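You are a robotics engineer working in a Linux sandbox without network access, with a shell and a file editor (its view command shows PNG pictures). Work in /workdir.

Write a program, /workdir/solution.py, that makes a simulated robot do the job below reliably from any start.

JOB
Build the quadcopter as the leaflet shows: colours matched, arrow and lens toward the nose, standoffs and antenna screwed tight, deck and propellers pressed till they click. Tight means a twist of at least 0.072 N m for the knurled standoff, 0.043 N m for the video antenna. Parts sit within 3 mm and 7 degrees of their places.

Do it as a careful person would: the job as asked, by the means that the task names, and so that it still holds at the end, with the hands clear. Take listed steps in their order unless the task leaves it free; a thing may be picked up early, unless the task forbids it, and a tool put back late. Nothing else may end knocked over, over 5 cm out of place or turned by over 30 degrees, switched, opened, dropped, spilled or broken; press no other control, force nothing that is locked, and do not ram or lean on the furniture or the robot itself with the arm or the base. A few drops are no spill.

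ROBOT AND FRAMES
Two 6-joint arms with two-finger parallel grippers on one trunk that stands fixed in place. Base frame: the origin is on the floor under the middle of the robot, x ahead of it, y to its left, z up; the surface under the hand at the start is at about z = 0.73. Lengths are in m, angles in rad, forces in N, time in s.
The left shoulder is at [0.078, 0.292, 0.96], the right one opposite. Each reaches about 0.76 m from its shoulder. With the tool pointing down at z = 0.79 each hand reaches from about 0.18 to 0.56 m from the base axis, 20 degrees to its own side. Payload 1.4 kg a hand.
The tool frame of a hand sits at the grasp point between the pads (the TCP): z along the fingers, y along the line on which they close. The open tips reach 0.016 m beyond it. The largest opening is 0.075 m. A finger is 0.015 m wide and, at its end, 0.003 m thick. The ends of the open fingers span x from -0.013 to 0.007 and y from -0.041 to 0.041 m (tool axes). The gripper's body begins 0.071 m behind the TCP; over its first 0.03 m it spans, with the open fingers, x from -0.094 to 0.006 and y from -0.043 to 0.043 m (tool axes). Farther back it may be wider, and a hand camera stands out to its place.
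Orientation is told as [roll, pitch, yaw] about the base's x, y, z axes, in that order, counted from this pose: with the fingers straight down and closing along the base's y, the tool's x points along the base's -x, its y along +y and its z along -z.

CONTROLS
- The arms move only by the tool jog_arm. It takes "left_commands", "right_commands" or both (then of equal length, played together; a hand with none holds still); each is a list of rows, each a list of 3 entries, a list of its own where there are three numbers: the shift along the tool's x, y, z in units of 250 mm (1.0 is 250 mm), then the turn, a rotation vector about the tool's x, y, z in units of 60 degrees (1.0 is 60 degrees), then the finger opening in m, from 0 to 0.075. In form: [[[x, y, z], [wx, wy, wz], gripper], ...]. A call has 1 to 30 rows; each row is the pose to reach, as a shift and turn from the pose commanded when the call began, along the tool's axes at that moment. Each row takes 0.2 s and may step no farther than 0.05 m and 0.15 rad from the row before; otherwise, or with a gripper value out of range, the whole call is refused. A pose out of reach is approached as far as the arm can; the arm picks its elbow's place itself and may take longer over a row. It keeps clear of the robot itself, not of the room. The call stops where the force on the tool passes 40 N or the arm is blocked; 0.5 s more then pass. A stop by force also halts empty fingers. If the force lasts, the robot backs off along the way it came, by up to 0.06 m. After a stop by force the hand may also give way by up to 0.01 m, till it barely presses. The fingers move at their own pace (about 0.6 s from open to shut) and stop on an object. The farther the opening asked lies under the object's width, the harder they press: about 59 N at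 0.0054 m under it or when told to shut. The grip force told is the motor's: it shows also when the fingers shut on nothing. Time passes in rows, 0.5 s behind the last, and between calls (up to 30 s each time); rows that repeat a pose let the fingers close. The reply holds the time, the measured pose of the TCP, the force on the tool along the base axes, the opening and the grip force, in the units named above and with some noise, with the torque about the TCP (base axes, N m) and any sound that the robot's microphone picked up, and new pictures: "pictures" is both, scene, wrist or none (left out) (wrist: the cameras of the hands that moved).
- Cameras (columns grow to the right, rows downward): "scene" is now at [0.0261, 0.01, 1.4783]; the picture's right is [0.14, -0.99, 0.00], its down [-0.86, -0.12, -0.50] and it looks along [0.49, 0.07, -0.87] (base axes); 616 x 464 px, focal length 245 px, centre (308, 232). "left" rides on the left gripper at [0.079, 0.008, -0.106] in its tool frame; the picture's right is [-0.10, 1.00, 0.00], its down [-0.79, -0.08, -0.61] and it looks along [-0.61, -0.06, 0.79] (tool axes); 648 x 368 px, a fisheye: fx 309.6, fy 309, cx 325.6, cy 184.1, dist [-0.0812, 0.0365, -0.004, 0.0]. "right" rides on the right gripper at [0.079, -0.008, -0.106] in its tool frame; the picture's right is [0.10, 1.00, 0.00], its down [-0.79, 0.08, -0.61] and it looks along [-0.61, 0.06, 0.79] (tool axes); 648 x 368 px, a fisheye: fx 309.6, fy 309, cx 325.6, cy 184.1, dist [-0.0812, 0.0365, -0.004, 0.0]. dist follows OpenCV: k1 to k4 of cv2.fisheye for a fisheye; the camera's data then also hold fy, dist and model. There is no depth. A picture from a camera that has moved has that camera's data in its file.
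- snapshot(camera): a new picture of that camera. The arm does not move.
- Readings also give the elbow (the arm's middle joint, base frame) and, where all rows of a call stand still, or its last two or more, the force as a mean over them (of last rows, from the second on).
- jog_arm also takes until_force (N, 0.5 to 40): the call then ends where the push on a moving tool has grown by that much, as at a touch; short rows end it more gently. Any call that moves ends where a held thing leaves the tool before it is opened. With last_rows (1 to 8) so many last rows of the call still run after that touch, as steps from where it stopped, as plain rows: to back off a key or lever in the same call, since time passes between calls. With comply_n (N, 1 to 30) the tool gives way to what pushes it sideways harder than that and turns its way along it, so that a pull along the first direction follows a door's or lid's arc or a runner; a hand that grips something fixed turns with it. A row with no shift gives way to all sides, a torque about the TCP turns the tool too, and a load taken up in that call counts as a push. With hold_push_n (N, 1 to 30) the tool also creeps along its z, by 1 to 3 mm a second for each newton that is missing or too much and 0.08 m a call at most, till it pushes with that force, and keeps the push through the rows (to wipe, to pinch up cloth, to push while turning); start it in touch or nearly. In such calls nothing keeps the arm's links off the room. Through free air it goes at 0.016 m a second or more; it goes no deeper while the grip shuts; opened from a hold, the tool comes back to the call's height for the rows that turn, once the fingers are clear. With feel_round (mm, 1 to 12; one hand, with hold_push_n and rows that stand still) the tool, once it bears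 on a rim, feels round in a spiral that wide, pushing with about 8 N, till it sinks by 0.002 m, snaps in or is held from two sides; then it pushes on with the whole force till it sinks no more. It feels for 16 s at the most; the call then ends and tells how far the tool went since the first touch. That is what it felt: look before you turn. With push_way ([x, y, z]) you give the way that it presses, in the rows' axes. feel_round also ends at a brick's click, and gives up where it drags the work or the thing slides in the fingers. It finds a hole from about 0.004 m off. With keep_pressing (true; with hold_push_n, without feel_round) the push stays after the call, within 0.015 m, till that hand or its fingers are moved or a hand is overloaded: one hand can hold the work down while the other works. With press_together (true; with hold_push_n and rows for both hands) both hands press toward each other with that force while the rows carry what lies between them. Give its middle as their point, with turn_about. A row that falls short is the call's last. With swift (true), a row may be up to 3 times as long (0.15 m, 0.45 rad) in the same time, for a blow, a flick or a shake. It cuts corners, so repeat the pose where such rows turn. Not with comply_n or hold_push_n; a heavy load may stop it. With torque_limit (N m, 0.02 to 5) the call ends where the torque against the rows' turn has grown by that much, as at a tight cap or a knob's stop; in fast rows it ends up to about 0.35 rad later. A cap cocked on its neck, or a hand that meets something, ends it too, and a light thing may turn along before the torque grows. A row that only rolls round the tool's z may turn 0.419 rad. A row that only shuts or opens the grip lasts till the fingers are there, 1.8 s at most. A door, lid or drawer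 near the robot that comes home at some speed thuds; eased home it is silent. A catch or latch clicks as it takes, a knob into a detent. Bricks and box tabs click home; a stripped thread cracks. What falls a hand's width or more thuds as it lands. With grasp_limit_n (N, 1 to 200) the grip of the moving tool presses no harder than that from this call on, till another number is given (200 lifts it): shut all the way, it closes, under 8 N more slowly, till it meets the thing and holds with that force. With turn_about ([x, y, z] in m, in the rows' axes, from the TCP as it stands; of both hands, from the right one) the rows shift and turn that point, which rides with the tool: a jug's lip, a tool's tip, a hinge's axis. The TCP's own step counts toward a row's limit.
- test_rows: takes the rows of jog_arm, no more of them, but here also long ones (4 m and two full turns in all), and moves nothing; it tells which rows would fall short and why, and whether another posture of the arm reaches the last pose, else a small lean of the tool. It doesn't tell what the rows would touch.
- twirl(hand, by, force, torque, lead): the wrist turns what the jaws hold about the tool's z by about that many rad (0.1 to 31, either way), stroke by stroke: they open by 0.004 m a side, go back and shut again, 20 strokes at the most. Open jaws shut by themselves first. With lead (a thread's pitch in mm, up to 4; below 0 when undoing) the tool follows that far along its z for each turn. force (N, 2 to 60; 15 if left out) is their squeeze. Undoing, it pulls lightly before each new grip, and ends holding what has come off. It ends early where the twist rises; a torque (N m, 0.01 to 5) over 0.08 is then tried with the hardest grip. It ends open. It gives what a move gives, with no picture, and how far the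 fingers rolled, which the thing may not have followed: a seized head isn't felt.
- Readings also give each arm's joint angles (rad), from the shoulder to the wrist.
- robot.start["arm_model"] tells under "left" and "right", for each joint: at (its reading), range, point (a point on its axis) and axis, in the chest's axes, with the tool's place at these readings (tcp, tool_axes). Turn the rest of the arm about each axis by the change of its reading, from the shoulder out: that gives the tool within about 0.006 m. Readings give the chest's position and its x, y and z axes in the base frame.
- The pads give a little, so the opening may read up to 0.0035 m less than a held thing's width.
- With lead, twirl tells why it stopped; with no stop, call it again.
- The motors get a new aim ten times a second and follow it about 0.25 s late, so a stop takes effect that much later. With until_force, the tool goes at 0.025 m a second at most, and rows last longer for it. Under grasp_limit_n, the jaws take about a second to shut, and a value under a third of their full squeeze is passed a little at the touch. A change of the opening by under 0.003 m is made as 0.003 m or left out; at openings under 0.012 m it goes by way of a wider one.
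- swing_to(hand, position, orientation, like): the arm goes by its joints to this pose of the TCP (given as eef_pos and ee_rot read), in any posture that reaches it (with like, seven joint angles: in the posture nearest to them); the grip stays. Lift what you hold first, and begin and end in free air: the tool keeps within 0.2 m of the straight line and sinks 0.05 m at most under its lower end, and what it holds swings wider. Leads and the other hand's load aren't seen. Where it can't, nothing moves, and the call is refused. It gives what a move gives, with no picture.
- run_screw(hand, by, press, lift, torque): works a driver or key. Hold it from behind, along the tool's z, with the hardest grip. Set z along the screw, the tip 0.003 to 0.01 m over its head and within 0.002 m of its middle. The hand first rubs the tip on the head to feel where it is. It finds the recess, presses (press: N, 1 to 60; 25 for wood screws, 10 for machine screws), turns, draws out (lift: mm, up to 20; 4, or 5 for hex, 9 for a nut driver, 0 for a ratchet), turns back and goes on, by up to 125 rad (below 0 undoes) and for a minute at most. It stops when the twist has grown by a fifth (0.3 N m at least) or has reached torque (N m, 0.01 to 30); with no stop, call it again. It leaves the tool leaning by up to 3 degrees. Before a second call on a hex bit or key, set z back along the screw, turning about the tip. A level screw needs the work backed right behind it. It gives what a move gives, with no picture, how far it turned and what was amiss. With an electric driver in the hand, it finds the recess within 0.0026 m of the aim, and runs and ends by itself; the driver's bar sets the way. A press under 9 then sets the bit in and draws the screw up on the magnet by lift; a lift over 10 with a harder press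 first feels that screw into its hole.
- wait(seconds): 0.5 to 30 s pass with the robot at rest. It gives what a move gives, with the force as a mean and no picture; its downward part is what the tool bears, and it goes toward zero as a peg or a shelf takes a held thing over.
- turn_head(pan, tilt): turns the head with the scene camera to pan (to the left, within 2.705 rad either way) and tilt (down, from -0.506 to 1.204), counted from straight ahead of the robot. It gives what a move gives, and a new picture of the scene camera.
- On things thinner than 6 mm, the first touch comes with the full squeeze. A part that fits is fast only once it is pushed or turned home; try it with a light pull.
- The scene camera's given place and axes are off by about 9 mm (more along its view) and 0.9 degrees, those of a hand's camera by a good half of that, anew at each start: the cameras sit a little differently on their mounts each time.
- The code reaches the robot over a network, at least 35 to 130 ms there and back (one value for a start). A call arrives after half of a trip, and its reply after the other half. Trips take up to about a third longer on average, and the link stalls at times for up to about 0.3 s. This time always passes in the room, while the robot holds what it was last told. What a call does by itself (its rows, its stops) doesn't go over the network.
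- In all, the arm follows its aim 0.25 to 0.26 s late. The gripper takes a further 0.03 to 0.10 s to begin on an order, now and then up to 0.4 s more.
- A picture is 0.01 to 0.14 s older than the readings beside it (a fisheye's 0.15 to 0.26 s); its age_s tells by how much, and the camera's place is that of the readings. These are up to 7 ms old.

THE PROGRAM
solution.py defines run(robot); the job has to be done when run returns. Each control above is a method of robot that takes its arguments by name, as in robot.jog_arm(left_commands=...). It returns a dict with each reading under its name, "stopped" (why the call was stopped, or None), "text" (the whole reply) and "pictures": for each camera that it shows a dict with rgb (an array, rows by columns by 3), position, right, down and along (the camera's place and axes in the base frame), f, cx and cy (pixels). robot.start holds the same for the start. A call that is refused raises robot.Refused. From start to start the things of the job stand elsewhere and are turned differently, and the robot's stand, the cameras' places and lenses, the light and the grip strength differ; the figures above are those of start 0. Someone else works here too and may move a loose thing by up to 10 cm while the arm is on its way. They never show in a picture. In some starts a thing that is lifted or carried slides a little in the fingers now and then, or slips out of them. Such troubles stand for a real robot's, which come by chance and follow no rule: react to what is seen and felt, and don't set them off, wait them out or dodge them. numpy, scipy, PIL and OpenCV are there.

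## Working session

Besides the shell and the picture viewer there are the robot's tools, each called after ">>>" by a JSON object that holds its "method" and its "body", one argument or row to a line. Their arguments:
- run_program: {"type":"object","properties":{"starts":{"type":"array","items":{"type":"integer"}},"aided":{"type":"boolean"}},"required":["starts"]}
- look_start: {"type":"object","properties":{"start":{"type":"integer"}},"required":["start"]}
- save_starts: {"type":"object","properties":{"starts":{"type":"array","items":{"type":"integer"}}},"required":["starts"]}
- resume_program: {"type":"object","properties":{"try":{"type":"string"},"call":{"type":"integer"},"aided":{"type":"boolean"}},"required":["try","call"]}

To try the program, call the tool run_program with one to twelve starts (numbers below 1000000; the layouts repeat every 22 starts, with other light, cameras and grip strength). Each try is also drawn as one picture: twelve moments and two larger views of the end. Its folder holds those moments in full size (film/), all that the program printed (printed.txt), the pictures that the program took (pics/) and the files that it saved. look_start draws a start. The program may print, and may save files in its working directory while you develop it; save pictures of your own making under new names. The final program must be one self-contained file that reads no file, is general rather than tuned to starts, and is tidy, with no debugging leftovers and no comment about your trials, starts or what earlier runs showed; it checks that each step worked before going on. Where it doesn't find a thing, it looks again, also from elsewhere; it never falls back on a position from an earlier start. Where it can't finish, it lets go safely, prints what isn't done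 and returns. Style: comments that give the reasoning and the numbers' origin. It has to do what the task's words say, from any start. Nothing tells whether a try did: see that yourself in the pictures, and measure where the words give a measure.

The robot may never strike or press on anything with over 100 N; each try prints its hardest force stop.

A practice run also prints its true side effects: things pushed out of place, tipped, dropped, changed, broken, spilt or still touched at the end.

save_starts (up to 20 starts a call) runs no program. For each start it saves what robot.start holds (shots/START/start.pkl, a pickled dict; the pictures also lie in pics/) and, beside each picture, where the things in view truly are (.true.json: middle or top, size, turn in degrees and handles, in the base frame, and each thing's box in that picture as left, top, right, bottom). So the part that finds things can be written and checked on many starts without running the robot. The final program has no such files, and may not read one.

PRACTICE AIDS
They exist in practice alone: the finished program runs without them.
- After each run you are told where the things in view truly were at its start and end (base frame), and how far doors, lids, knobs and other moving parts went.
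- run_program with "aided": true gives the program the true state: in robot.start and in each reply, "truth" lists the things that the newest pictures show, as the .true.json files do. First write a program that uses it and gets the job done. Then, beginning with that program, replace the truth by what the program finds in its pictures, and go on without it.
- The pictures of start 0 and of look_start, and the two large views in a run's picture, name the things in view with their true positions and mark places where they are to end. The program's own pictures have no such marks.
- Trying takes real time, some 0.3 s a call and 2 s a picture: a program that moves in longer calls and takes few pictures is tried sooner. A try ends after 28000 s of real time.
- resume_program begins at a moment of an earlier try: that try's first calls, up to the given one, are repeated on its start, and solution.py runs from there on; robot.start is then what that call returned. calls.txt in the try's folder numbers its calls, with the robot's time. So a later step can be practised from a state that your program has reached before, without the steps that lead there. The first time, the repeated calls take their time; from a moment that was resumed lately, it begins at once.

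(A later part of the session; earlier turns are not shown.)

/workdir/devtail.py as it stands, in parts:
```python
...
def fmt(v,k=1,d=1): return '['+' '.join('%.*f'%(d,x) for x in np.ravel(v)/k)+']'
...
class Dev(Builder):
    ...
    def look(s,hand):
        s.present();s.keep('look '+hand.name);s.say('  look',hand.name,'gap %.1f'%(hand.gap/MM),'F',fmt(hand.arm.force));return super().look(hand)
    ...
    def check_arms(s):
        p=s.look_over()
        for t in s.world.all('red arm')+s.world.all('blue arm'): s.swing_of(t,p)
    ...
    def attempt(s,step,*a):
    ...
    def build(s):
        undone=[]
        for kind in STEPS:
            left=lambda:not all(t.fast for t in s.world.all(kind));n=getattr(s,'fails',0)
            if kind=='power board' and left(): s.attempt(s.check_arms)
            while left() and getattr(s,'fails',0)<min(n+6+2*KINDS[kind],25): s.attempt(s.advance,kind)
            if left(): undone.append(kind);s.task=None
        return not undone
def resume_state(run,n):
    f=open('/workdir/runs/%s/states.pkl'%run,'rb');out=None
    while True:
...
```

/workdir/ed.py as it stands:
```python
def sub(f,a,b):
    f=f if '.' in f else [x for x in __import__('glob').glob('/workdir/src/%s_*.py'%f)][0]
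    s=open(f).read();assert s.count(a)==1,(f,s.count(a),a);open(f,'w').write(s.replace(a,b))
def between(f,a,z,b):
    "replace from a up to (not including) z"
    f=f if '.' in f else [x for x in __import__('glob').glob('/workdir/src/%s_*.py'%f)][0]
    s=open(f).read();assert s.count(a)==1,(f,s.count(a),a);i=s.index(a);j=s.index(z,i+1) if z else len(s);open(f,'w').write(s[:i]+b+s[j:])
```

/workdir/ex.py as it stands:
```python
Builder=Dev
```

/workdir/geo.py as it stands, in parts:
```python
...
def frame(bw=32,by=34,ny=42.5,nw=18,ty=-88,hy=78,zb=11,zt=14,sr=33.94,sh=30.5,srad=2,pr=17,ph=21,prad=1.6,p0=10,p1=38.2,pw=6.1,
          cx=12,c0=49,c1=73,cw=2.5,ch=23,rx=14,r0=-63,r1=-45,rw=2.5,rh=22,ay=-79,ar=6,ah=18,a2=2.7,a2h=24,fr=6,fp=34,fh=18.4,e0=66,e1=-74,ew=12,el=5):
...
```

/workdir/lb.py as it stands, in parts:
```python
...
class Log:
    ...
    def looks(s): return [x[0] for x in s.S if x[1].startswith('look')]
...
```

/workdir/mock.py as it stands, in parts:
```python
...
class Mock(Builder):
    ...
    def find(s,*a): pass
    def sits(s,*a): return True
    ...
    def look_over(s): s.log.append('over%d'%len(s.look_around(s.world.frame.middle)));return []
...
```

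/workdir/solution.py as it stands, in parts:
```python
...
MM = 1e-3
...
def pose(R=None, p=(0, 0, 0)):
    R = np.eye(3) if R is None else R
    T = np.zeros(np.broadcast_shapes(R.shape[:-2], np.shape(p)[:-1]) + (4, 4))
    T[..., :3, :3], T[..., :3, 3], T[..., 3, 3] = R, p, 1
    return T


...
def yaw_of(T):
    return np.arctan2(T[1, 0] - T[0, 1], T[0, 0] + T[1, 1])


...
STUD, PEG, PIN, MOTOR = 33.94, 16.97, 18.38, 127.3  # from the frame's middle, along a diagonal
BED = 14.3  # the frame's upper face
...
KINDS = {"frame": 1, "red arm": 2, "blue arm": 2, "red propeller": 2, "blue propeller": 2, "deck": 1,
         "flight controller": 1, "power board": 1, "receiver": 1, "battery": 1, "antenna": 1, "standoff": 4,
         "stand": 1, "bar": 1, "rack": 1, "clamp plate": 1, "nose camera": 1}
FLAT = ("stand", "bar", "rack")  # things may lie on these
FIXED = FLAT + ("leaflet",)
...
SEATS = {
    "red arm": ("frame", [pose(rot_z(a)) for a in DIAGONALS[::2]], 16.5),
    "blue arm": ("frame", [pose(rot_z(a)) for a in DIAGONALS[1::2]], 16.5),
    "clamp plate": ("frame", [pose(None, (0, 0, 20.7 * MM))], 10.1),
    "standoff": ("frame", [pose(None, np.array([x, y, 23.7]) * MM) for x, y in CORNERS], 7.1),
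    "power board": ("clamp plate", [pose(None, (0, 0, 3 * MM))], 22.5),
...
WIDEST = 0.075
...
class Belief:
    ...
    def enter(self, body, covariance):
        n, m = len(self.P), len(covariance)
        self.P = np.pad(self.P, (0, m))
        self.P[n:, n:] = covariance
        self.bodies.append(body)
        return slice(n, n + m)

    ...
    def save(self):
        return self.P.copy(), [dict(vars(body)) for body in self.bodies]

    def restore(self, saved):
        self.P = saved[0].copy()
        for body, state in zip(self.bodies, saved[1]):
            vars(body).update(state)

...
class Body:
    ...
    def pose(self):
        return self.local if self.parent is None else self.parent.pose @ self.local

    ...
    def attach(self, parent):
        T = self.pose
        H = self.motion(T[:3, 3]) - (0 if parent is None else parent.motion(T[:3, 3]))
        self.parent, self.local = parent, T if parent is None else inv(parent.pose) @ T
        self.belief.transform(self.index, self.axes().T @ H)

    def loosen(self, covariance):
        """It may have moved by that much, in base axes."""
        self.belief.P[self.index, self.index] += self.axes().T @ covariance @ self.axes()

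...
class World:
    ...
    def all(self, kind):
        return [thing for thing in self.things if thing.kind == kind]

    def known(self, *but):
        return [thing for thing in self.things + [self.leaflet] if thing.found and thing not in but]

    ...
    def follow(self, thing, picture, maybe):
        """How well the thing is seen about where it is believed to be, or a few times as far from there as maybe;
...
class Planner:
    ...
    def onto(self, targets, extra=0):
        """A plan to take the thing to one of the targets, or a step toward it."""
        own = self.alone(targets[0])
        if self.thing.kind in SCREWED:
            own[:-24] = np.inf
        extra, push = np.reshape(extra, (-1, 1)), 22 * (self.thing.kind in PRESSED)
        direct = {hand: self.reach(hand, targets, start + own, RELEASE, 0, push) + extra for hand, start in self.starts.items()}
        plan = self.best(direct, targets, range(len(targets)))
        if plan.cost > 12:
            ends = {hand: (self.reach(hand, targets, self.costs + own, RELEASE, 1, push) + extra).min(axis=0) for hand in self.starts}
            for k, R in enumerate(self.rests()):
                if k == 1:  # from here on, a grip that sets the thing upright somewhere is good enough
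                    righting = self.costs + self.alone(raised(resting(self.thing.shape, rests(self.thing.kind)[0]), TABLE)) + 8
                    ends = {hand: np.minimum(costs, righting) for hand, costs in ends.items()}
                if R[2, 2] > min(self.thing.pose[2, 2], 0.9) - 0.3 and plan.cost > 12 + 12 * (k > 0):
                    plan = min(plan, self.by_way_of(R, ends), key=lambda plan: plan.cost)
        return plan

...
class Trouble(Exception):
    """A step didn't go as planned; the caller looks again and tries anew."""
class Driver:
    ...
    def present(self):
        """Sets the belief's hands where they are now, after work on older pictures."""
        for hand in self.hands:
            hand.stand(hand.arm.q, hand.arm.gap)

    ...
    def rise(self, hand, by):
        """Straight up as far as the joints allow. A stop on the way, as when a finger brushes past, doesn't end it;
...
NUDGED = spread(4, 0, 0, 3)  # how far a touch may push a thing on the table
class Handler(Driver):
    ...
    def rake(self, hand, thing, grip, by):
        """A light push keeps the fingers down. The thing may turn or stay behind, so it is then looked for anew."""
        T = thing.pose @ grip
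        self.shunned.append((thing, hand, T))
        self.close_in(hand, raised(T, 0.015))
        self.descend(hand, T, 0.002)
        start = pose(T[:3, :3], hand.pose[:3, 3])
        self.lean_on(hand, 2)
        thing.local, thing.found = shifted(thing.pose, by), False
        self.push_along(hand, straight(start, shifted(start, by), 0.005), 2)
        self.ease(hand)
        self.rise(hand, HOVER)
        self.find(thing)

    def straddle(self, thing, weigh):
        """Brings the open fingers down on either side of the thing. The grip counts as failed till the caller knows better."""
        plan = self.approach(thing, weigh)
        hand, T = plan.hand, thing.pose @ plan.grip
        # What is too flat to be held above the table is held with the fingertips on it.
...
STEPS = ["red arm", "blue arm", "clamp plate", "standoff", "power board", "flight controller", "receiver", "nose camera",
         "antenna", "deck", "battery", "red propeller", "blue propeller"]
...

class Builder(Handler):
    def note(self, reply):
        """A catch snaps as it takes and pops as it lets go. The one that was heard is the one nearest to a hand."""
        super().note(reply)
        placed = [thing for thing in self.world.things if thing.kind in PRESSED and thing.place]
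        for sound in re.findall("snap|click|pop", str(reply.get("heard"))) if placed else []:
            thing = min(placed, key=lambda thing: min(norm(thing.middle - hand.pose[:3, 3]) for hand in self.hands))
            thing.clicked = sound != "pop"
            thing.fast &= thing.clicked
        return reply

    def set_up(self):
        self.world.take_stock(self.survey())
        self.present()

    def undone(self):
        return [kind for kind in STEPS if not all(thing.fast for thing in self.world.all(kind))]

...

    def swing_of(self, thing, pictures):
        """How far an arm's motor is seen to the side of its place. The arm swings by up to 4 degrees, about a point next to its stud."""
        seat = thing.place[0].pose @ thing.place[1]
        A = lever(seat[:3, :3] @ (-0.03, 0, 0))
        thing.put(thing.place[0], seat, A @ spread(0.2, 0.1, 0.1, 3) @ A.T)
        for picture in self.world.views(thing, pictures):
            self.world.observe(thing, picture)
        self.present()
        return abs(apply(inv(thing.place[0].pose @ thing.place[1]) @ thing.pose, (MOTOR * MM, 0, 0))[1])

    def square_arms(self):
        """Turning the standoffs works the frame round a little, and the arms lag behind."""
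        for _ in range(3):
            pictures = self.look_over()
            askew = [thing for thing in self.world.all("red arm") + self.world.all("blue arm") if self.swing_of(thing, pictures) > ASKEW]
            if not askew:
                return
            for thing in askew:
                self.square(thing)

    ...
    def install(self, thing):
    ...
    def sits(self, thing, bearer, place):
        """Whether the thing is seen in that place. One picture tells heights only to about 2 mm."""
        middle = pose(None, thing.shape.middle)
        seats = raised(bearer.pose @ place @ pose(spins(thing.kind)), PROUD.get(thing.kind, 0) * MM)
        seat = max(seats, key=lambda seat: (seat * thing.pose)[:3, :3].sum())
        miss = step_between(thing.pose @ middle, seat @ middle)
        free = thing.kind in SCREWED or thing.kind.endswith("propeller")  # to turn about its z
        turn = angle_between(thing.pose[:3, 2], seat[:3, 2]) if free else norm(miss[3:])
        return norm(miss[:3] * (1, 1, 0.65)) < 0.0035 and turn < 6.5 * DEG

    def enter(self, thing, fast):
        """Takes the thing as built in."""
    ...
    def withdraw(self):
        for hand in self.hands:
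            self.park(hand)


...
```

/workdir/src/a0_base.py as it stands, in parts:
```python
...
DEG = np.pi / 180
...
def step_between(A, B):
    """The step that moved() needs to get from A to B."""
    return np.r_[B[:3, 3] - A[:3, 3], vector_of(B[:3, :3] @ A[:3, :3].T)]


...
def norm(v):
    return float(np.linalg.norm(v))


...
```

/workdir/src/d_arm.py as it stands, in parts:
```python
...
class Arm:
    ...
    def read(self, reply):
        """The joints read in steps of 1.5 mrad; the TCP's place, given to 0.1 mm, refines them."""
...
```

View /workdir/v/a.png

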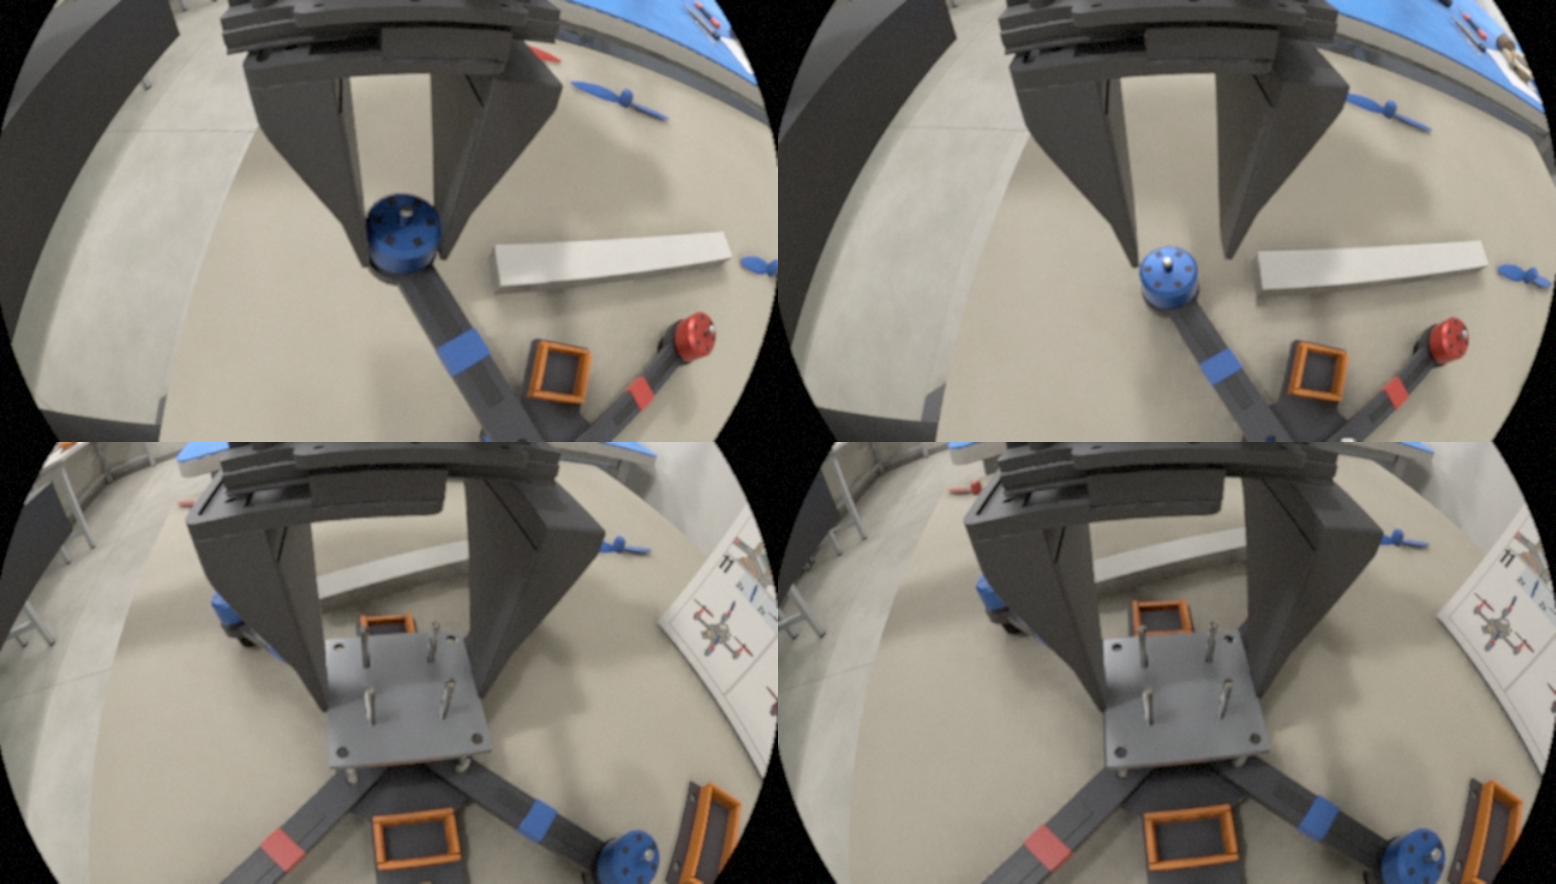

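View /workdir/v/b.png

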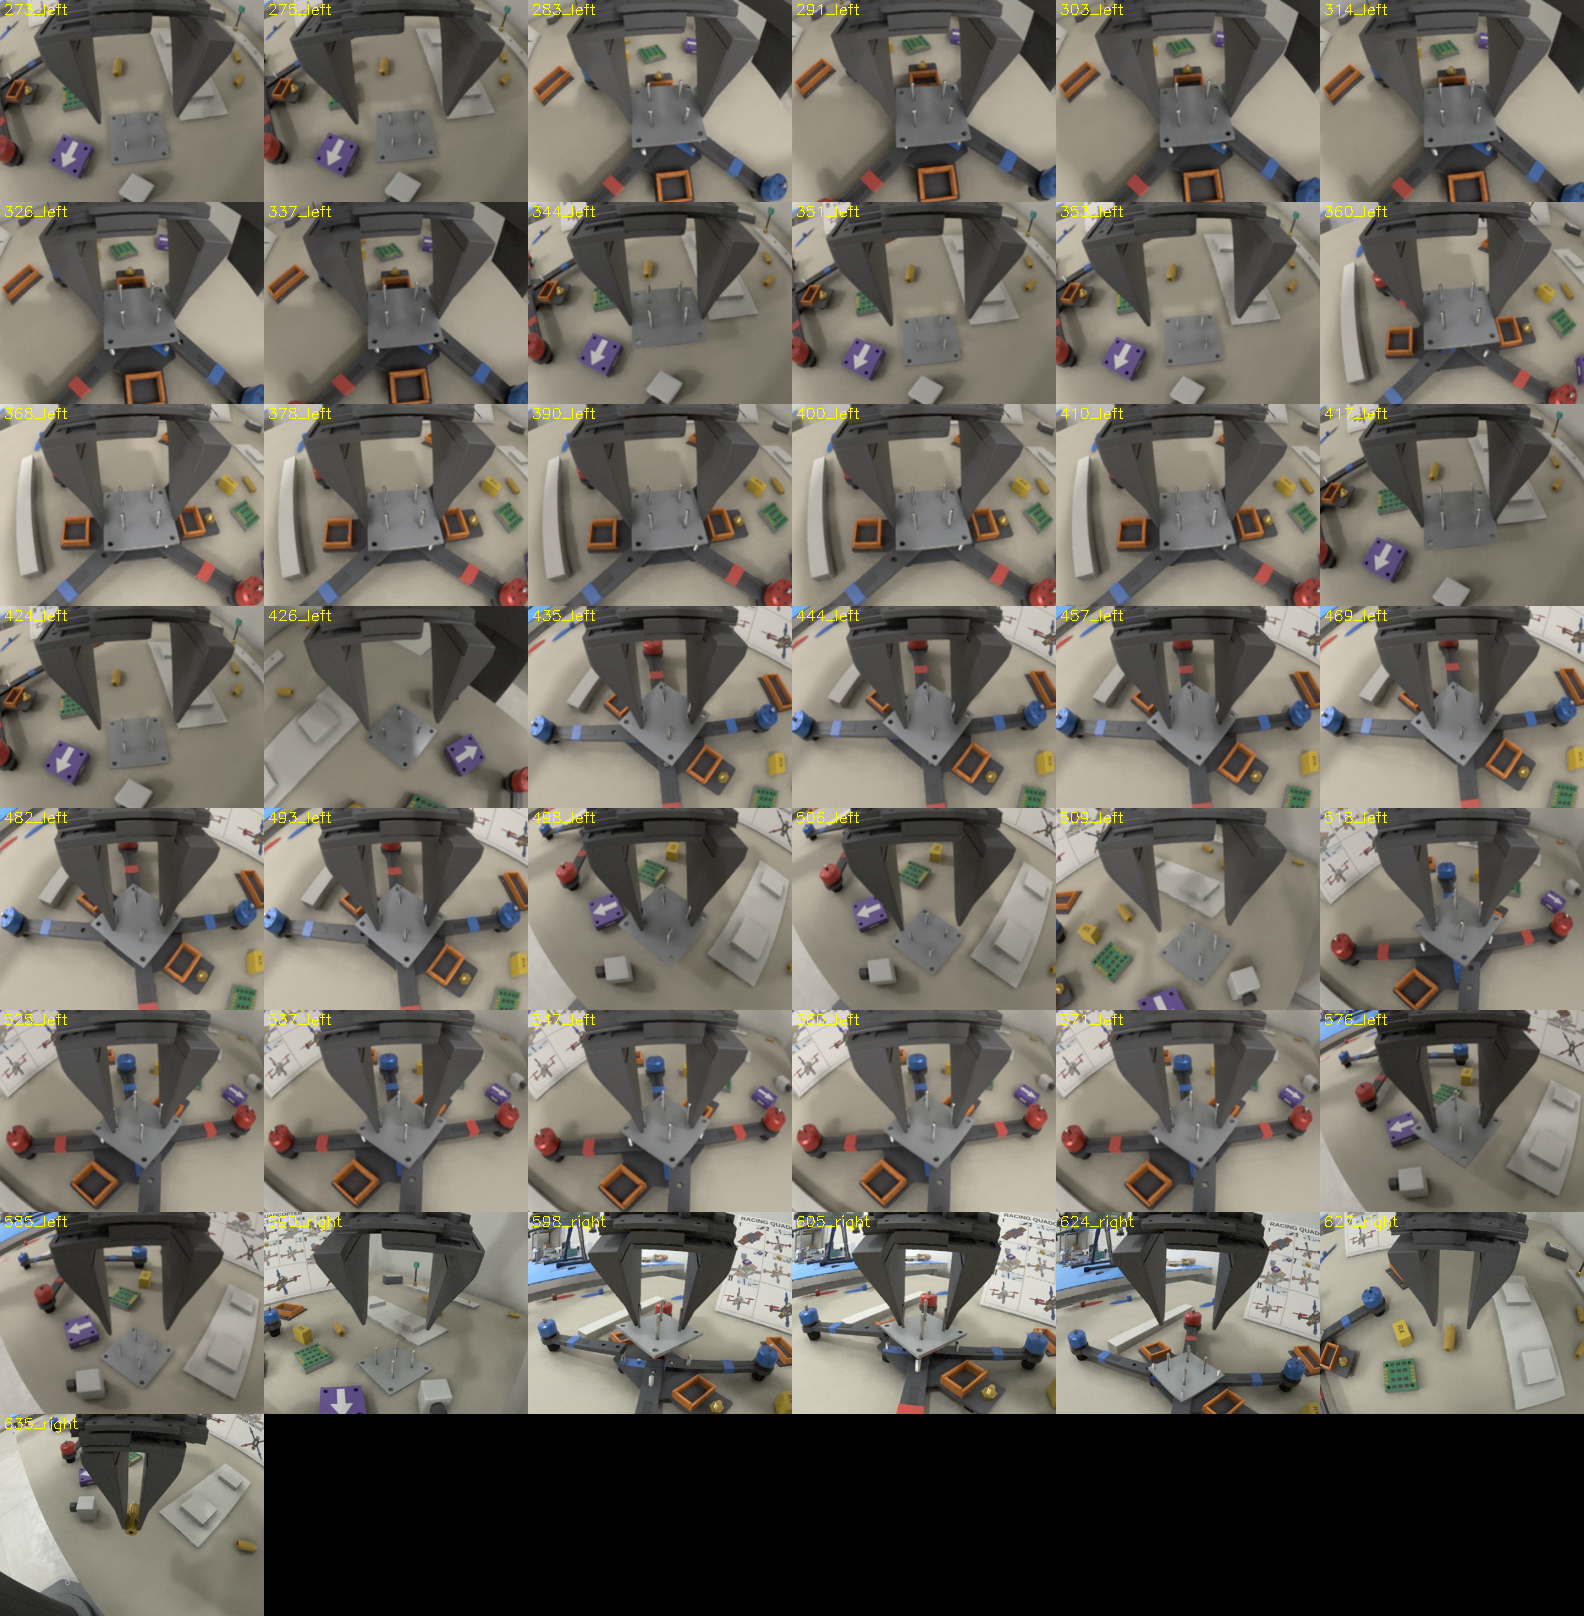

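```bash
cd /workdir; cp solution.py sol_027.py; cp -r src src_bak13; cat > e4.py <<'EOF'
from ed import *
sub('k','''            own[:-24] = np.inf
''','''            own[:-24] = np.inf
        if self.thing.kind in ARMS:  # held by its round motor an arm may swing, and its holes are out of view
            own += 18 * (self.widths > 0.02)
''')
sub('c','''FLAT = (''','''ARMS = ("red arm", "blue arm")
FLAT = (''')
sub('j','''    def known(self, *but):''','''    def motor_arms(self):
        return [thing for thing in self.things if thing.kind in ARMS]

    def known(self, *but):''')
sub('n','''self.world.all("red arm") + self.world.all("blue arm") if self.swing_of''','''self.world.motor_arms() if self.swing_of''')
sub('n','''        for kind in STEPS:
            for _ in range(6 + 5 * KINDS[kind]):
                if kind in self.undone():
                    self.attempt(self.advance, kind)
            if kind in self.undone():
                return False
        return True
''','''        tries = {kind: 6 + 5 * KINDS[kind] for kind in STEPS}
        while self.undone() and tries[self.undone()[0]]:
            kind = self.undone()[0]
            tries[kind] -= 1
            self.attempt(self.advance, kind)
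        return not self.undone()
''')
sub('n','''        self.find(thing)
        if not thing.built:
            self.install(thing)
''','''        self.find(thing)
        if kind == "clamp plate" and not thing.built and self.checks < 3:
            self.check_arms()
        if not thing.built:
            self.install(thing)
''')
sub('n','''class Builder(Handler):
''','''class Builder(Handler):
    def __init__(self, robot):
        super().__init__(robot)
        self.checks = 0  # how often the motor arms have been looked over

''')
sub('n','''    def swing_of(self, thing, pictures):''','''    def check_arms(self):
        """An arm may have come down beside its stud. That shows best from over the frame, before the plate hides it."""
        self.checks += 1
        world, pictures = self.world, self.look_over()
        for thing in world.motor_arms():
            views, before = world.views(thing, pictures), world.belief.save()
            thing.loosen(NUDGED)
            seen = sum(world.follow(thing, picture, NUDGED) for picture in views)
            if self.sits(thing, *thing.place) and (seen or len(views) < 2):
                world.belief.restore(before)
            else:
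                thing.attach(None)
                thing.found = thing.built = thing.fast = False
        self.present()
        if not all(thing.built for thing in world.motor_arms()):
            raise Trouble("a motor arm isn't on its stud")

    def swing_of(self, thing, pictures):''')
sub('n','''        """Whether the thing is seen in that place. One picture tells heights only to about 2 mm."""
        middle = pose(None, thing.shape.middle)
''','''        """Whether the thing is seen in that place; an arm, which has play, is judged at its stud. One picture tells
        heights only to about 2 mm."""
        middle = pose(None, np.array([STUD, 0, BED]) * MM if thing.kind in ARMS else thing.shape.middle)
''')
EOF
./py e4.py; ./mk; cat devtail.py | sed -n 1,200p | cut -c1-220; cat ex.py; grep -n "over3\|def look_over" mock.py | cut -c1-250; ./lq 026_128 0 2000 120 | grep -n -i "look_over\|swing\|askew\|square" | head -20
```

```text
import pickle, time, traceback
KEEP=('clicked','fast','turned','missed','hints','stud','local','errors','found','quality','built','white','q','gap','width')
def state(W):
    B=W.belief.bodies;ix=lambda b:None if b is None else B.index(b)
    return (W.belief.P.astype(np.float32),[{**{k:v for k,v in vars(b).items() if k in KEEP},'_p':ix(getattr(b,'parent',None)),'_h':ix(getattr(b,'held',None)),'_pl':(ix(b.place[0]),b.place[1]) if getattr(b,'place',None) e
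            [{k:v for k,v in vars(h.arm).items()} for h in W.hands])
def set_state(W,st):
    B=W.belief.bodies;W.belief.P=st[0].astype(float);W.table,W.site=st[2:4]
    for b,v in zip(B,st[1]):
        v=dict(v);p=v.pop('_p');h=v.pop('_h',None);pl=v.pop('_pl',None);vars(b).update(v)
        if pl: b.place=(B[pl[0]],pl[1])
        if hasattr(b,'parent'): b.parent=None if p is None else B[p]
        if hasattr(b,'held'): b.held=None if h is None else B[h]
    for h,a in zip(W.hands,st[4] if len(st)>4 else []): vars(h.arm).update(a)
    for h in W.hands: h.correct(0)
class Recorder:
    def __init__(s, robot, n=0):
        s.robot=robot; s.start=robot.start; s.Refused=robot.Refused; s.n=n; s.clock=0
        s.f=open('calls.pkl','wb'); s.put('start',{},robot.start)
    def put(s,name,kw,r):
        if isinstance(r,dict):
            s.clock=r.get('clock',s.clock)
            r=dict(r); r['pictures']={c:{**p,'rgb':cv2.imencode('.png',p['rgb'])[1]} for c,p in r.get('pictures',{}).items()}
        pickle.dump((name,kw,r,time.time(),time.process_time(),s.n),s.f); s.f.flush()
    def __getattr__(s,name):
        def call(**kw):
            s.n+=1
            try: r=getattr(s.robot,name)(**kw)
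            except s.Refused as e: s.put(name,kw,str(e)); raise
            s.put(name,kw,r); return r
        return call
def fmt(v,k=1,d=1): return '['+' '.join('%.*f'%(d,x) for x in np.ravel(v)/k)+']'
def fstep(d): return fmt(d[:3],MM)+fmt(d[3:],DEG)
class Dev(Builder):
    def __init__(s,robot,resume=None):
        s.lf=open('log.txt','w');s.sf=open('states.pkl','wb')
        super().__init__(Recorder(robot,resume[0] if resume else 0))
        if resume: set_state(s.world,resume[2]);s.note(robot.start)
        fit=s.world.fit
        def logged(body,picture,*a):
            T=inv(picture.hand.pose)@body.pose;f=fit(body,picture,*a);picture.recall()
            if s.loud: s.say('    fit',getattr(body,'kind','fingers'),'q%.2f n%d'%(f.quality,f.count),'SHIFT'*bool(f.shifted),fstep(step_between(T,inv(picture.hand.pose)@body.pose)))
            return f
        s.world.fit=logged;s.loud=bool(resume)
    def say(s,*a): print(s.robot.n,'%.0f'%s.robot.clock,*a,file=s.lf,flush=True)
    def keep(s,label): pickle.dump((s.robot.n,label,state(s.world)),s.sf);s.sf.flush()
    def note(s,reply):
        if reply.get('stopped'): s.say('  STOP',reply['stopped'][:130])
        if reply.get('heard'): s.say('  SOUND',reply['heard'])
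        if 'out of reach' in reply.get('text',''): s.say('  OUT OF REACH')
        return super().note(reply)
    def look(s,hand):
        s.present();s.keep('look '+hand.name);s.say('  look',hand.name,'gap %.1f'%(hand.gap/MM),'F',fmt(hand.arm.force));return super().look(hand)
    def set_up(s):
        super().set_up();s.loud=True;s.say('found',', '.join('%s %.2f'%(t.kind,t.quality) for t in s.world.things if t.quality<.62))
    def grasp(s,thing,weigh):
        s.keep('pick '+thing.kind)
        def w(p):
            plan=weigh(p)
            if plan.hand: s.say(' plan',thing.kind,fmt(thing.middle,MM,0),plan.hand.name,'lean %.0f cost %.1f'%(np.degrees(np.arccos(-(thing.pose@plan.grip)[2,2])),plan.cost),'to',plan.number,fmt(plan.goal[:3,3],MM,0),'p
            return plan
        plan=super().grasp(thing,w);s.say(' gripped, gap %.1f of %.1f'%(plan.hand.gap/MM,plan.width/MM));s.keep('picked '+thing.kind);return plan
    def rake(s,hand,thing,grip,by):
        p=thing.middle;T=thing.pose@grip;s.say(' SLIDE',thing.kind,fmt(p,MM,0),'by',fmt(by,MM,0),hand.name,'lean %.0f roll %.0f'%(np.degrees(np.arccos(-T[2,2])),np.degrees(np.arcsin(T[2,1]))))
        super().rake(hand,thing,grip,by);s.say(' slid',fmt(thing.middle-p,MM,0))
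    def push_along(s,hand,poses,force,**o):
        r=super().push_along(hand,poses,force,**o);s.say('   pushed',force,'F',fmt(hand.arm.force),'M',fmt(hand.arm.torque,1,2),'miss',fstep(step_between(poses[-1],hand.pose)),'gap %.1f'%(hand.gap/MM),'turned %.1f'%s.tas
    def lean_on(s,hand,force,q=None):
        p=hand.pose[:3,3];r=super().lean_on(hand,force,q);s.say('   leant',force,'F',fmt(hand.arm.force),'moved',fmt(hand.pose[:3,3]-p,MM));return r
    def inspect(s,hand,bearer):
        p=super().inspect(hand,bearer)
        if hand.held and hand.held.place: b,pl=hand.held.place;s.say('   off seat',fstep(step_between(b.pose@pl,hand.held.pose)))
        else: s.say('   frame at',fmt(s.world.frame.pose[:3,3],MM),'%.1f'%(yaw_of(s.world.frame.pose)/DEG))
        return p
    def offset(s,thing,bearer,place):
        d=super().offset(thing,bearer,place)
        if s.robot.n!=getattr(s,'_n',0): s._n=s.robot.n;s.say('   at',fmt(d,MM),'lead %.1f'%SEATS[thing.kind][2],'F',fmt(thing.parent.arm.force))
        return d
    def lower(s,hand,bearer,place):
        ok=super().lower(hand,bearer,place);s.say('   lowered',ok);return ok
    def descend(s,hand,T,*a):
        n=s.robot.n;z=super().descend(hand,T,*a);s.say('   descended',s.robot.n-n,fmt(hand.pose[:3,3]-T[:3,3],MM),'F',fmt(hand.arm.force));return z
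    def swing_of(s,t,p):
        d=super().swing_of(t,p);s.say('   swing',t.kind,'%.1f'%(apply(inv(t.place[0].pose@t.place[1])@t.pose,(MOTOR*MM,0,0))[1]/MM),len(s.world.views(t,p)));return d
    def square(s,t):
        super().square(t);s.say('   squared',t.kind)
    def check_arms(s):
        p=s.look_over()
        for t in s.world.all('red arm')+s.world.all('blue arm'): s.swing_of(t,p)
    def sits(s,t,bearer,place):
        m=pose(None,t.shape.middle);ok=super().sits(t,bearer,place);s.say('   sits',ok,fstep(step_between(bearer.pose@place@m,t.pose@m)));return ok
    def look_at(s,at): s.say(' look_at',fmt(at,MM,0));s.loud=False;super().look_at(at);s.loud=True;s.missing()
    def look_everywhere(s,*a): s.say(' look_everywhere');s.keep('everywhere');s.loud=False;super().look_everywhere(*a);s.loud=True;s.missing()
    def missing(s): s.say(' missing',[t.kind for t in s.world.things if not t.found]);s.keep('reviewed')
    def attempt(s,step,*a):
        label=a[0] if a and isinstance(a[0],str) else step.__name__
        s.keep('step '+label);s.say('STEP',label,'cpu %.0f'%time.process_time())
        try: s.recover();step(*a)
        except Exception as e:
            s.troubled=True;s.fails=getattr(s,'fails',0)+1
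            if isinstance(e,Trouble): s.say('TROUBLE',e);print(s.robot.n,str(e)[:50],end=' | ')
            else: s.say('CRASH',traceback.format_exc());print(s.robot.n,'CRASH',repr(e)[:60],end=' | ')
            return False
        for h in s.hands: h.arm.wary=0.0
        return True
    def build(s):
        undone=[]
        for kind in STEPS:
            left=lambda:not all(t.fast for t in s.world.all(kind));n=getattr(s,'fails',0)
            if kind=='power board' and left(): s.attempt(s.check_arms)
            while left() and getattr(s,'fails',0)<min(n+6+2*KINDS[kind],25): s.attempt(s.advance,kind)
            if left(): undone.append(kind);s.task=None
        return not undone
def resume_state(run,n):
    f=open('/workdir/runs/%s/states.pkl'%run,'rb');out=None
    while True:
        try: c=pickle.load(f)
        except EOFError: return out
        if c[0]==n: out=c
Builder=Dev
44:    def look_over(s): s.log.append('over%d'%len(s.look_around(s.world.frame.middle)));return []
343:636 STEP square_arms cpu 80
349:643 swing red arm 1.4 2
353:643 swing red arm -0.2 3
355:643 swing blue arm 0.1 1
357:643 swing blue arm -1.2 1
400:721 swing red arm 0.5 2
403:721 swing red arm -0.1 2
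406:721 swing blue arm -0.3 2
408:721 swing blue arm -0.6 1
```

```bash
cd /workdir; ./py - <<'EOF'
s=open('devtail.py').read()
a=s.index("    def check_arms(s):");b=s.index("    def sits(s,")
s=s[:a]+s[b:]
a=s.index("    def build(s):");b=s.index("def resume_state")
s=s[:a]+s[b:]
s=s.replace("m=pose(None,t.shape.middle);ok=super().sits","m=pose(None,np.array([STUD,0,BED])*MM if t.kind in ARMS else t.shape.middle);ok=super().sits")
open('devtail.py','w').write(s)
EOF
./mk; cat > e7.py <<'EOF'
exec(open('lb.py').read())
import sys
for run in sys.argv[1:]:
    L=Log(run)
    for st in [x for x in L.S if x[1] in('step square_arms','step check_arms')][:2]:
        ns=[n for n in L.looks() if n>st[0]][:3];pics=[]
        for n in ns: W,h,p=L.look(n);pics.append(p)
        for p in pics: W.follow(W.frame,p,NUDGED)
        out=[]
        for t in W.motor_arms():
            views,before=W.views(t,pics),W.belief.save();t.loosen(NUDGED)
            q=[W.follow(t,p,NUDGED) for p in views];ok=Builder.sits(None,t,*t.place);m=pose(None,np.array([STUD,0,BED])*MM)
            d=step_between(t.place[0].pose@t.place[1]@m,t.pose@m);W.belief.restore(before)
            out.append('%s %s %s %.1f/%.1f'%('ok' if ok and (sum(q) or len(views)<2) else 'BAD',fmt(q,1,2),fmt(d[:3],MM),0,norm(d[3:])/DEG))
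        print(run,st[0],' | '.join(out),flush=True)
EOF
(./py e7.py 026_128 026_132 026_137 > o1.txt 2>&1 & ./py e7.py 026_140 > o2.txt 2>&1; wait); cat o1.txt o2.txt | cut -c1-260
```

```text
026_128 636 ok [0.66 0.77] [-0.3 0.0 0.1] 0.0/0.8 | ok [0.76 0.68] [0.4 0.2 0.2] 0.0/0.2 | ok [0.72] [-0.3 0.8 0.3] 0.0/0.5 | ok [0.81] [-0.8 0.0 0.1] 0.0/0.5
026_128 715 ok [0.66 0.78] [0.2 0.3 0.0] 0.0/0.4 | ok [0.75 0.67] [0.3 0.3 -0.0] 0.0/0.1 | ok [0.74 0.74] [-0.1 0.9 0.0] 0.0/0.1 | ok [0.78] [0.1 0.3 -0.0] 0.0/0.5
026_132 621 ok [0.73 0.78 0.68] [-0.5 0.2 0.0] 0.0/2.2 | ok [0.69 0.77] [0.6 -0.1 0.1] 0.0/0.6 | ok [0.73] [-0.2 -0.8 0.3] 0.0/1.4 | ok [0.80 0.71] [-0.1 0.5 0.1] 0.0/1.6
026_132 768 ok [0.73 0.77 0.66] [-0.2 0.2 -0.0] 0.0/1.2 | ok [0.70 0.76] [0.6 -0.2 0.0] 0.0/0.5 | ok [0.74] [-0.5 -0.6 0.0] 0.0/0.8 | ok [0.78 0.69] [-0.1 0.1 0.0] 0.0/0.9
026_137 689 ok [0.73] [0.8 -0.5 0.3] 0.0/3.3 | ok [0.71 0.72 0.74] [-0.3 0.8 -0.0] 0.0/3.1 | ok [0.66] [-1.0 -0.5 0.3] 0.0/2.5 | ok [0.78] [0.4 1.5 0.4] 0.0/2.4
026_137 841 ok [0.73] [0.1 0.5 -0.0] 0.0/0.7 | ok [0.69 0.72 0.77] [-0.0 0.2 0.0] 0.0/1.0 | ok [0.65 0.79] [-0.2 -0.2 0.0] 0.0/0.8 | ok [0.78] [1.2 -0.5 0.0] 0.0/0.2
026_140 578 ok [0.70 0.68] [-0.2 0.5 0.0] 0.0/1.8 | ok [0.74 0.73] [0.3 0.1 0.3] 0.0/1.5 | ok [0.77] [-0.1 0.7 0.1] 0.0/1.2 | ok [0.76] [-1.3 0.4 0.2] 0.0/1.8
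026_140 769 ok [0.70 0.68] [0.2 0.2 0.0] 0.0/0.8 | ok [0.73 0.74] [0.3 0.3 -0.0] 0.0/1.0 | ok [0.75] [0.1 0.5 0.0] 0.0/1.1 | ok [0.75] [-0.7 0.7 0.0] 0.0/1.0
```

```bash
cd /workdir; cat mock.py | cut -c1-260; ls v/w*.pkl | tr '\n' ' '
```

```text
# kinematic mock: perfect knowledge, no pictures; checks planning on surveyed layouts
exec(open('boot.py').read())
class Fake:
    class Refused(Exception): pass
    def __init__(s):
        s.start=pickle.load(open('shots/0/start.pkl','rb'));s.arms={n:Arm(n,s.start) for n in('left','right')};s.t=0;s.calls=0;s.pics=0
        for a in s.arms.values(): a.gap=.075
    def reply(s):
        r={'stopped':None,'text':'','pictures':{},'clock':s.t}
        for n,a in s.arms.items():
            r.update({n+'_joint angles':np.insert(a.q,2,0),n+'_eef_pos':a.forward(a.q)[:3,3],n+'_finger_gap':a.gap,n+'_finger_force':0,n+'_ft_force':[0,0,0],n+'_wrist_torque':[0,0,0]})
        return r
    def wait(s,seconds): s.t+=seconds;s.calls+=1;return s.reply()
    def jog_arm(s,**kw):
        s.calls+=1
        for n,a in s.arms.items():
            rows=kw.get(n+'_commands')
            if not rows: continue
            T0=a.forward(a.aim);last=T0
            for p,w,g in rows:
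                T=T0@pose(rot_of(np.array(w)*60*DEG),np.array(p)*.25);d=step_between(last,T);assert norm(d[:3])<.05 and norm(d[3:])<.15;last=T
                a.aim=a.inverse(T);tr=a.trail(a.q);a.q=np.clip(a.q,a.aim-tr,a.aim+tr)
                assert (a.q>JOINT_LOW).all() and (a.q<JOINT_HIGH).all(),a.q
                s.check(n,a)
            a.gap=g if g>0 else s.width-.001;s.t+=.2*len(rows)+.5
        return s.reply()
    def check(s,n,a):
        h=s.B.hands[n=='right']
        if s.B.task and s.B.task.built and not s.B.task.fast and s.B.task.kind in SCREWED and a.gap<.02: return
        T=h.pose_at(a.q);key=(h.held,tuple(np.round(t.pose[:2,3],3).tobytes() for t in s.B.world.known(h.held)))
        if getattr(s,'key',None)!=key: s.key=key;s.ground=s.B.world.ground(h.held)
        P=apply(T,SKIN[:,:3]+np.outer(SKIN[:,3],(0,max(a.gap,h.arm.opening,.005)/2+.001,0)));c=s.ground.cells(P);d=(s.ground.top[c]*1e-4+TABLE-P[:,2])
        if d.max()>.004: s.hits.append((round(d.max()*1000),P[d.argmax()].round(2).tolist()))
class Mock(Builder):
    def look(s,hand): s.robot.pics+=1;s.present()
    def sight(s,*a): return True
    def find(s,*a): pass
    def sits(s,*a): return True
    def rake(s,hand,thing,grip,by): s.log.append('rake%.0f'%(norm(by)*1000));super().rake(hand,thing,grip,by);thing.found=True
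    def best_stroke(s,thing,gap): r=super().best_stroke(thing,gap);s.log.append('%s%.1f'%(r[0].name[0].upper(),r[2]));s.robot.width=PINCHES[thing.kind][0][2]*MM;return r
    def bend(s,*a): return np.zeros(6)
    def twist(s,hand,thing,by,force,**o): r=super().twist(hand,thing,by,force,**o);r['stopped']=bool(o);return r
    def check_hold(s,*a): pass
    def look_over(s): s.log.append('over%d'%len(s.look_around(s.world.frame.middle)));return []
    def swing_of(s,thing,pictures):
        if getattr(thing,'squared',0): return 0
        thing.squared=1;seat=thing.place[0].pose@thing.place[1];thing.put(thing.place[0],seat@pose(None,(.03,0,0))@pose(rot_z(3*DEG))@pose(None,(-.03,0,0)),STILL);return .005
    def square(s,thing): super().square(thing);s.log.append('sq')
    def press(s,hand): hand.held.clicked=True
    def grasp(s,thing,weigh):
        def w(p):
            plan=weigh(p);s.robot.width=plan.width
            if plan.hand: s.log.append('%s%.0f/%.0f%s'%(plan.hand.name[0],np.degrees(np.arccos(-(thing.pose@plan.grip)[2,2])),plan.cost,'' if plan.number is not None else '>'))
            return plan
        return super().grasp(thing,w)
if __name__=='__main__':
  World.observe=lambda *a:None;World.follow=lambda *a:1
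  for st in map(int,sys.argv[1:]):
    R=Fake();B=R.B=Mock(R);set_state(B.world,pickle.load(open(f'v/w{st}.pkl','rb')));B.present();W=B.world;t0=time.time();out=[]
    for k,T,lean in truth(st):
        t=next((t for t in W.all(k) if not t.found),None)
        if t and len(W.all(k))==1: t.put(None,T,STILL);t.found=True
    for step in ['frame']+[k for k in STEPS for _ in range(KINDS[k]*(1+(k=='standoff')))]:
        B.log=[];R.hits=[]
        try:
            if step=='frame': B.place_frame();B.log.append('site %s %.0f'%(W.site[:2,3],yaw_of(W.site)/DEG))
            elif any(t.found and not t.fast for t in W.all(step)): B.advance(step)
        except Trouble as e:
            B.log.append('TROUBLE '+str(e));B.task=None
            for h in B.hands:
                if h.held: B.let_go(h)
        out.append(step.split()[-1][:5]+':'+' '.join(B.log)+(' HIT%s'%(max(R.hits),) if R.hits else ''))
    print(st,'cpu',round(time.time()-t0),'robot',round(R.t),R.calls,R.pics,' | '.join(out),flush=True)
v/w0.pkl v/w148.pkl v/w41.pkl v/w44.pkl v/w45.pkl v/w46.pkl v/w47.pkl v/w48.pkl v/w49.pkl v/w5.pkl v/w50.pkl v/w51.pkl v/w52.pkl v/w53.pkl v/w54.pkl v/w55.pkl v/w57.pkl v/w58.pkl v/w59.pkl v/w60.pkl v/w61.pkl v/w62.pkl v/w63.pkl v/w78.pkl 
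```

```bash
cd /workdir; sed -e "s/for step in \['frame'\]+\[k for k in STEPS /for step in ['frame']+[k for k in STEPS[:3] /" -e "s/'' if plan.number is not None else '>'/('M' if plan.width>.02 and thing.kind in ARMS else '')+('' if plan.number is not None else '>')/" -e "s/    def look_over(s)/    def check_arms(s): s.look_over()\n    def look_over(s)/" mock.py > mock2.py; sed -i "s/    def look_over(s)/    def check_arms(s): s.look_over()\n    def look_over(s)/" mock.py; (./py mock2.py 57 44 45 46 47 48 49 50 51 52 > o1.txt 2>&1 & ./py mock2.py 53 54 55 58 59 60 61 62 63 78 > o2.txt 2>&1; wait); cat o1.txt o2.txt | cut -c1-250
```

```text
57 cpu 17 robot 190 92 24 frame:l0/2 site [0.43 0.17] -10 | arm:l15/3 | arm:l0/3 | arm:l15/3 | arm:l8/10> l0/3 | plate:over3 l3/3
44 cpu 16 robot 197 102 27 frame:l0/6> l0/2 site [0.4  0.09] -140 | arm:l0/3 | arm:l37/14M> l8/3 | arm:l0/3 | arm:l30/4 | plate:over3 l0/3
45 cpu 15 robot 190 93 24 frame:r0/2 site [ 0.37 -0.06] 0 | arm:l38/9 | arm:l0/3 | arm:l0/3 | arm:l15/10> l23/3 | plate:over3 r22/7
46 cpu 20 robot 236 117 30 frame:l8/6> l8/6> r0/2 site [0.37 0.05] -90 | arm:l0/3 | arm:r11/13M> r0/3 HIT(14, [0.37, -0.09, 0.75]) | arm:l0/3 | arm:l22/5 | plate:over3 r10/3
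47 cpu 20 robot 236 116 30 frame:r4/7> r0/2 site [ 0.37 -0.05] -90 | arm:l7/3 | arm:l8/10> l23/3 | arm:l31/14M> l0/3 | arm:l0/3 | plate:over3 r0/3
48 cpu 16 robot 203 103 27 frame:l7/6> l0/2 site [0.44 0.16] 160 | arm:l25/14M> r7/3 HIT(11, [0.35, -0.19, 0.75]) | arm:l0/3 | arm:l0/3 | arm:l38/5 | plate:over3 l22/6
49 cpu 16 robot 186 94 24 frame:l0/6> r0/2 site [ 0.38 -0.01] -170 | arm:l0/3 | arm:l8/3 | arm:l45/7 | arm:l7/3 | plate:over3 l0/3
50 cpu 19 robot 215 106 27 frame:l15/5> r0/2 site [ 0.39 -0.1 ] -10 | arm:r23/4 | arm:l37/13> l8/4 | arm:r8/3 | arm:l7/3 | plate:over3 r15/5
51 cpu 15 robot 183 91 24 frame:l0/6> l0/2 site [0.39 0.18] 80 | arm:l0/3 | arm:l0/3 | arm:l23/4 | arm:l0/3 | plate:over3 r20/6
52 cpu 13 robot 154 79 21 frame:r0/2 site [ 0.37 -0.07] -0 | arm:r22/6 | arm:l8/3 | arm:l15/3 | arm:l31/4 | plate:over3 r9/3
53 cpu 15 robot 157 82 21 frame:l0/2 site [0.39 0.08] -80 | arm:l15/3 | arm:l8/3 | arm:l8/3 | arm:l38/5 | plate:over3 r30/7
54 cpu 17 robot 198 103 27 frame:l0/2 site [0.41 0.12] -110 | arm:l23/3 | arm:l7/9> l0/3 | arm:l18/13M> l8/3 HIT(12, [0.37, 0.0, 0.75]) | arm:l8/5 | plate:over3 r15/6
55 cpu 14 robot 170 89 24 frame:l7/6> l15/6> site [0.4  0.14] 172 | arm:l23/3 | arm:l0/3 | arm:l8/3 | arm:l8/3 | plate:over3 l0/3
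58 cpu 14 robot 171 89 24 frame:r8/6> l15/2 site [0.41 0.11] -180 | arm:l0/3 | arm:l0/3 | arm:l15/4 | arm:l8/3 | plate:over3 l0/3
59 cpu 18 robot 199 104 27 frame:r8/6> l15/3 site [0.37 0.01] -0 | arm:r0/3 | arm:l0/3 | arm:l8/3 | arm:l30/11> l8/3 | plate:over3 r7/3
60 cpu 16 robot 183 92 24 frame:r0/5> l0/2 site [0.37 0.02] -0 | arm:l1/3 | arm:l15/3 | arm:l23/4 | arm:l15/3 | plate:over3 r15/7
61 cpu 15 robot 178 91 24 frame:l8/6> r15/5> site [0.39 0.07] -102 | arm:r0/3 | arm:l8/3 HIT(5, [0.36, 0.14, 0.74]) | arm:l0/3 | arm:l7/3 | plate:over3 r23/7
62 cpu 16 robot 208 104 27 frame:l7/5> l30/5 site [ 0.39 -0.06] 20 | arm:l0/3 | arm:l23/4 | arm:l15/3 | arm:l37/12> r8/3 | plate:over3 r2/3
63 cpu 19 robot 217 106 27 frame:l7/6> r8/5> l8/3 site [0.41 0.11] 170 | arm:l0/3 | arm:l15/3 | arm:l8/3 | arm:l30/6 | plate:over3 r17/5
78 cpu 22 robot 236 116 30 frame:r7/5> r8/5> r8/2 site [ 0.41 -0.11] -90 | arm:r15/3 | arm:r38/5 | arm:r38/5 | arm:l8/9> r8/3 HIT(5, [0.37, -0.17, 0.74]) | plate:over3 r0/3
```

```bash
cd /workdir; sed -n 193,200p runs/027_start211/calls.txt; cat > ex.py <<'EOF'
def run(robot):
    global STEPS
    STEPS=STEPS[:3]
    b=Dev(robot);W=b.world
    b.rise(b.hands[0],0.08)
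    for h in b.hands: h.arm.opening=WIDEST
    b.withdraw();b.set_up()
    print('frame',W.frame.found,fmt(W.frame.pose[:3,3],MM),yaw_of(W.frame.pose)/DEG)
    for kind in ARMS:
        for t,place in zip(W.all(kind),SEATS[kind][1]): t.place=(W.frame,place);b.enter(t,True)
    W.site=W.frame.pose
    print(b.build(),b.undone());b.withdraw()
EOF
./mk; tail -14 solution.py | head -4
```

```text
193 346.7 s jog_arm
194 347.7 s jog_arm
195 347.9 s snapshot
196 349.1 s jog_arm
197 350.2 s jog_arm
198 351.9 s jog_arm
199 352.9 s jog_arm
200 353.9 s jog_arm
        except EOFError: return out
        if c[0]==n: out=c
def run(robot):
    global STEPS
```

```bash
cd /workdir; ls runs/027_start211/pics/*.png | grep -v /000_ | sed 's/.*\///' | sort -n | nl | grep -E "169_|189_|194_"; grep snapshot runs/027_start211/calls.txt | nl | sed -n 33,37p
```

```text
    34	169_left.png
    35	189_left.png
    36	194_left.png
    33	135 251.4 s snapshot
    34	143 265.9 s snapshot
    35	162 290.1 s snapshot
    36	166 304.3 s snapshot
    37	173 321.9 s snapshot
```

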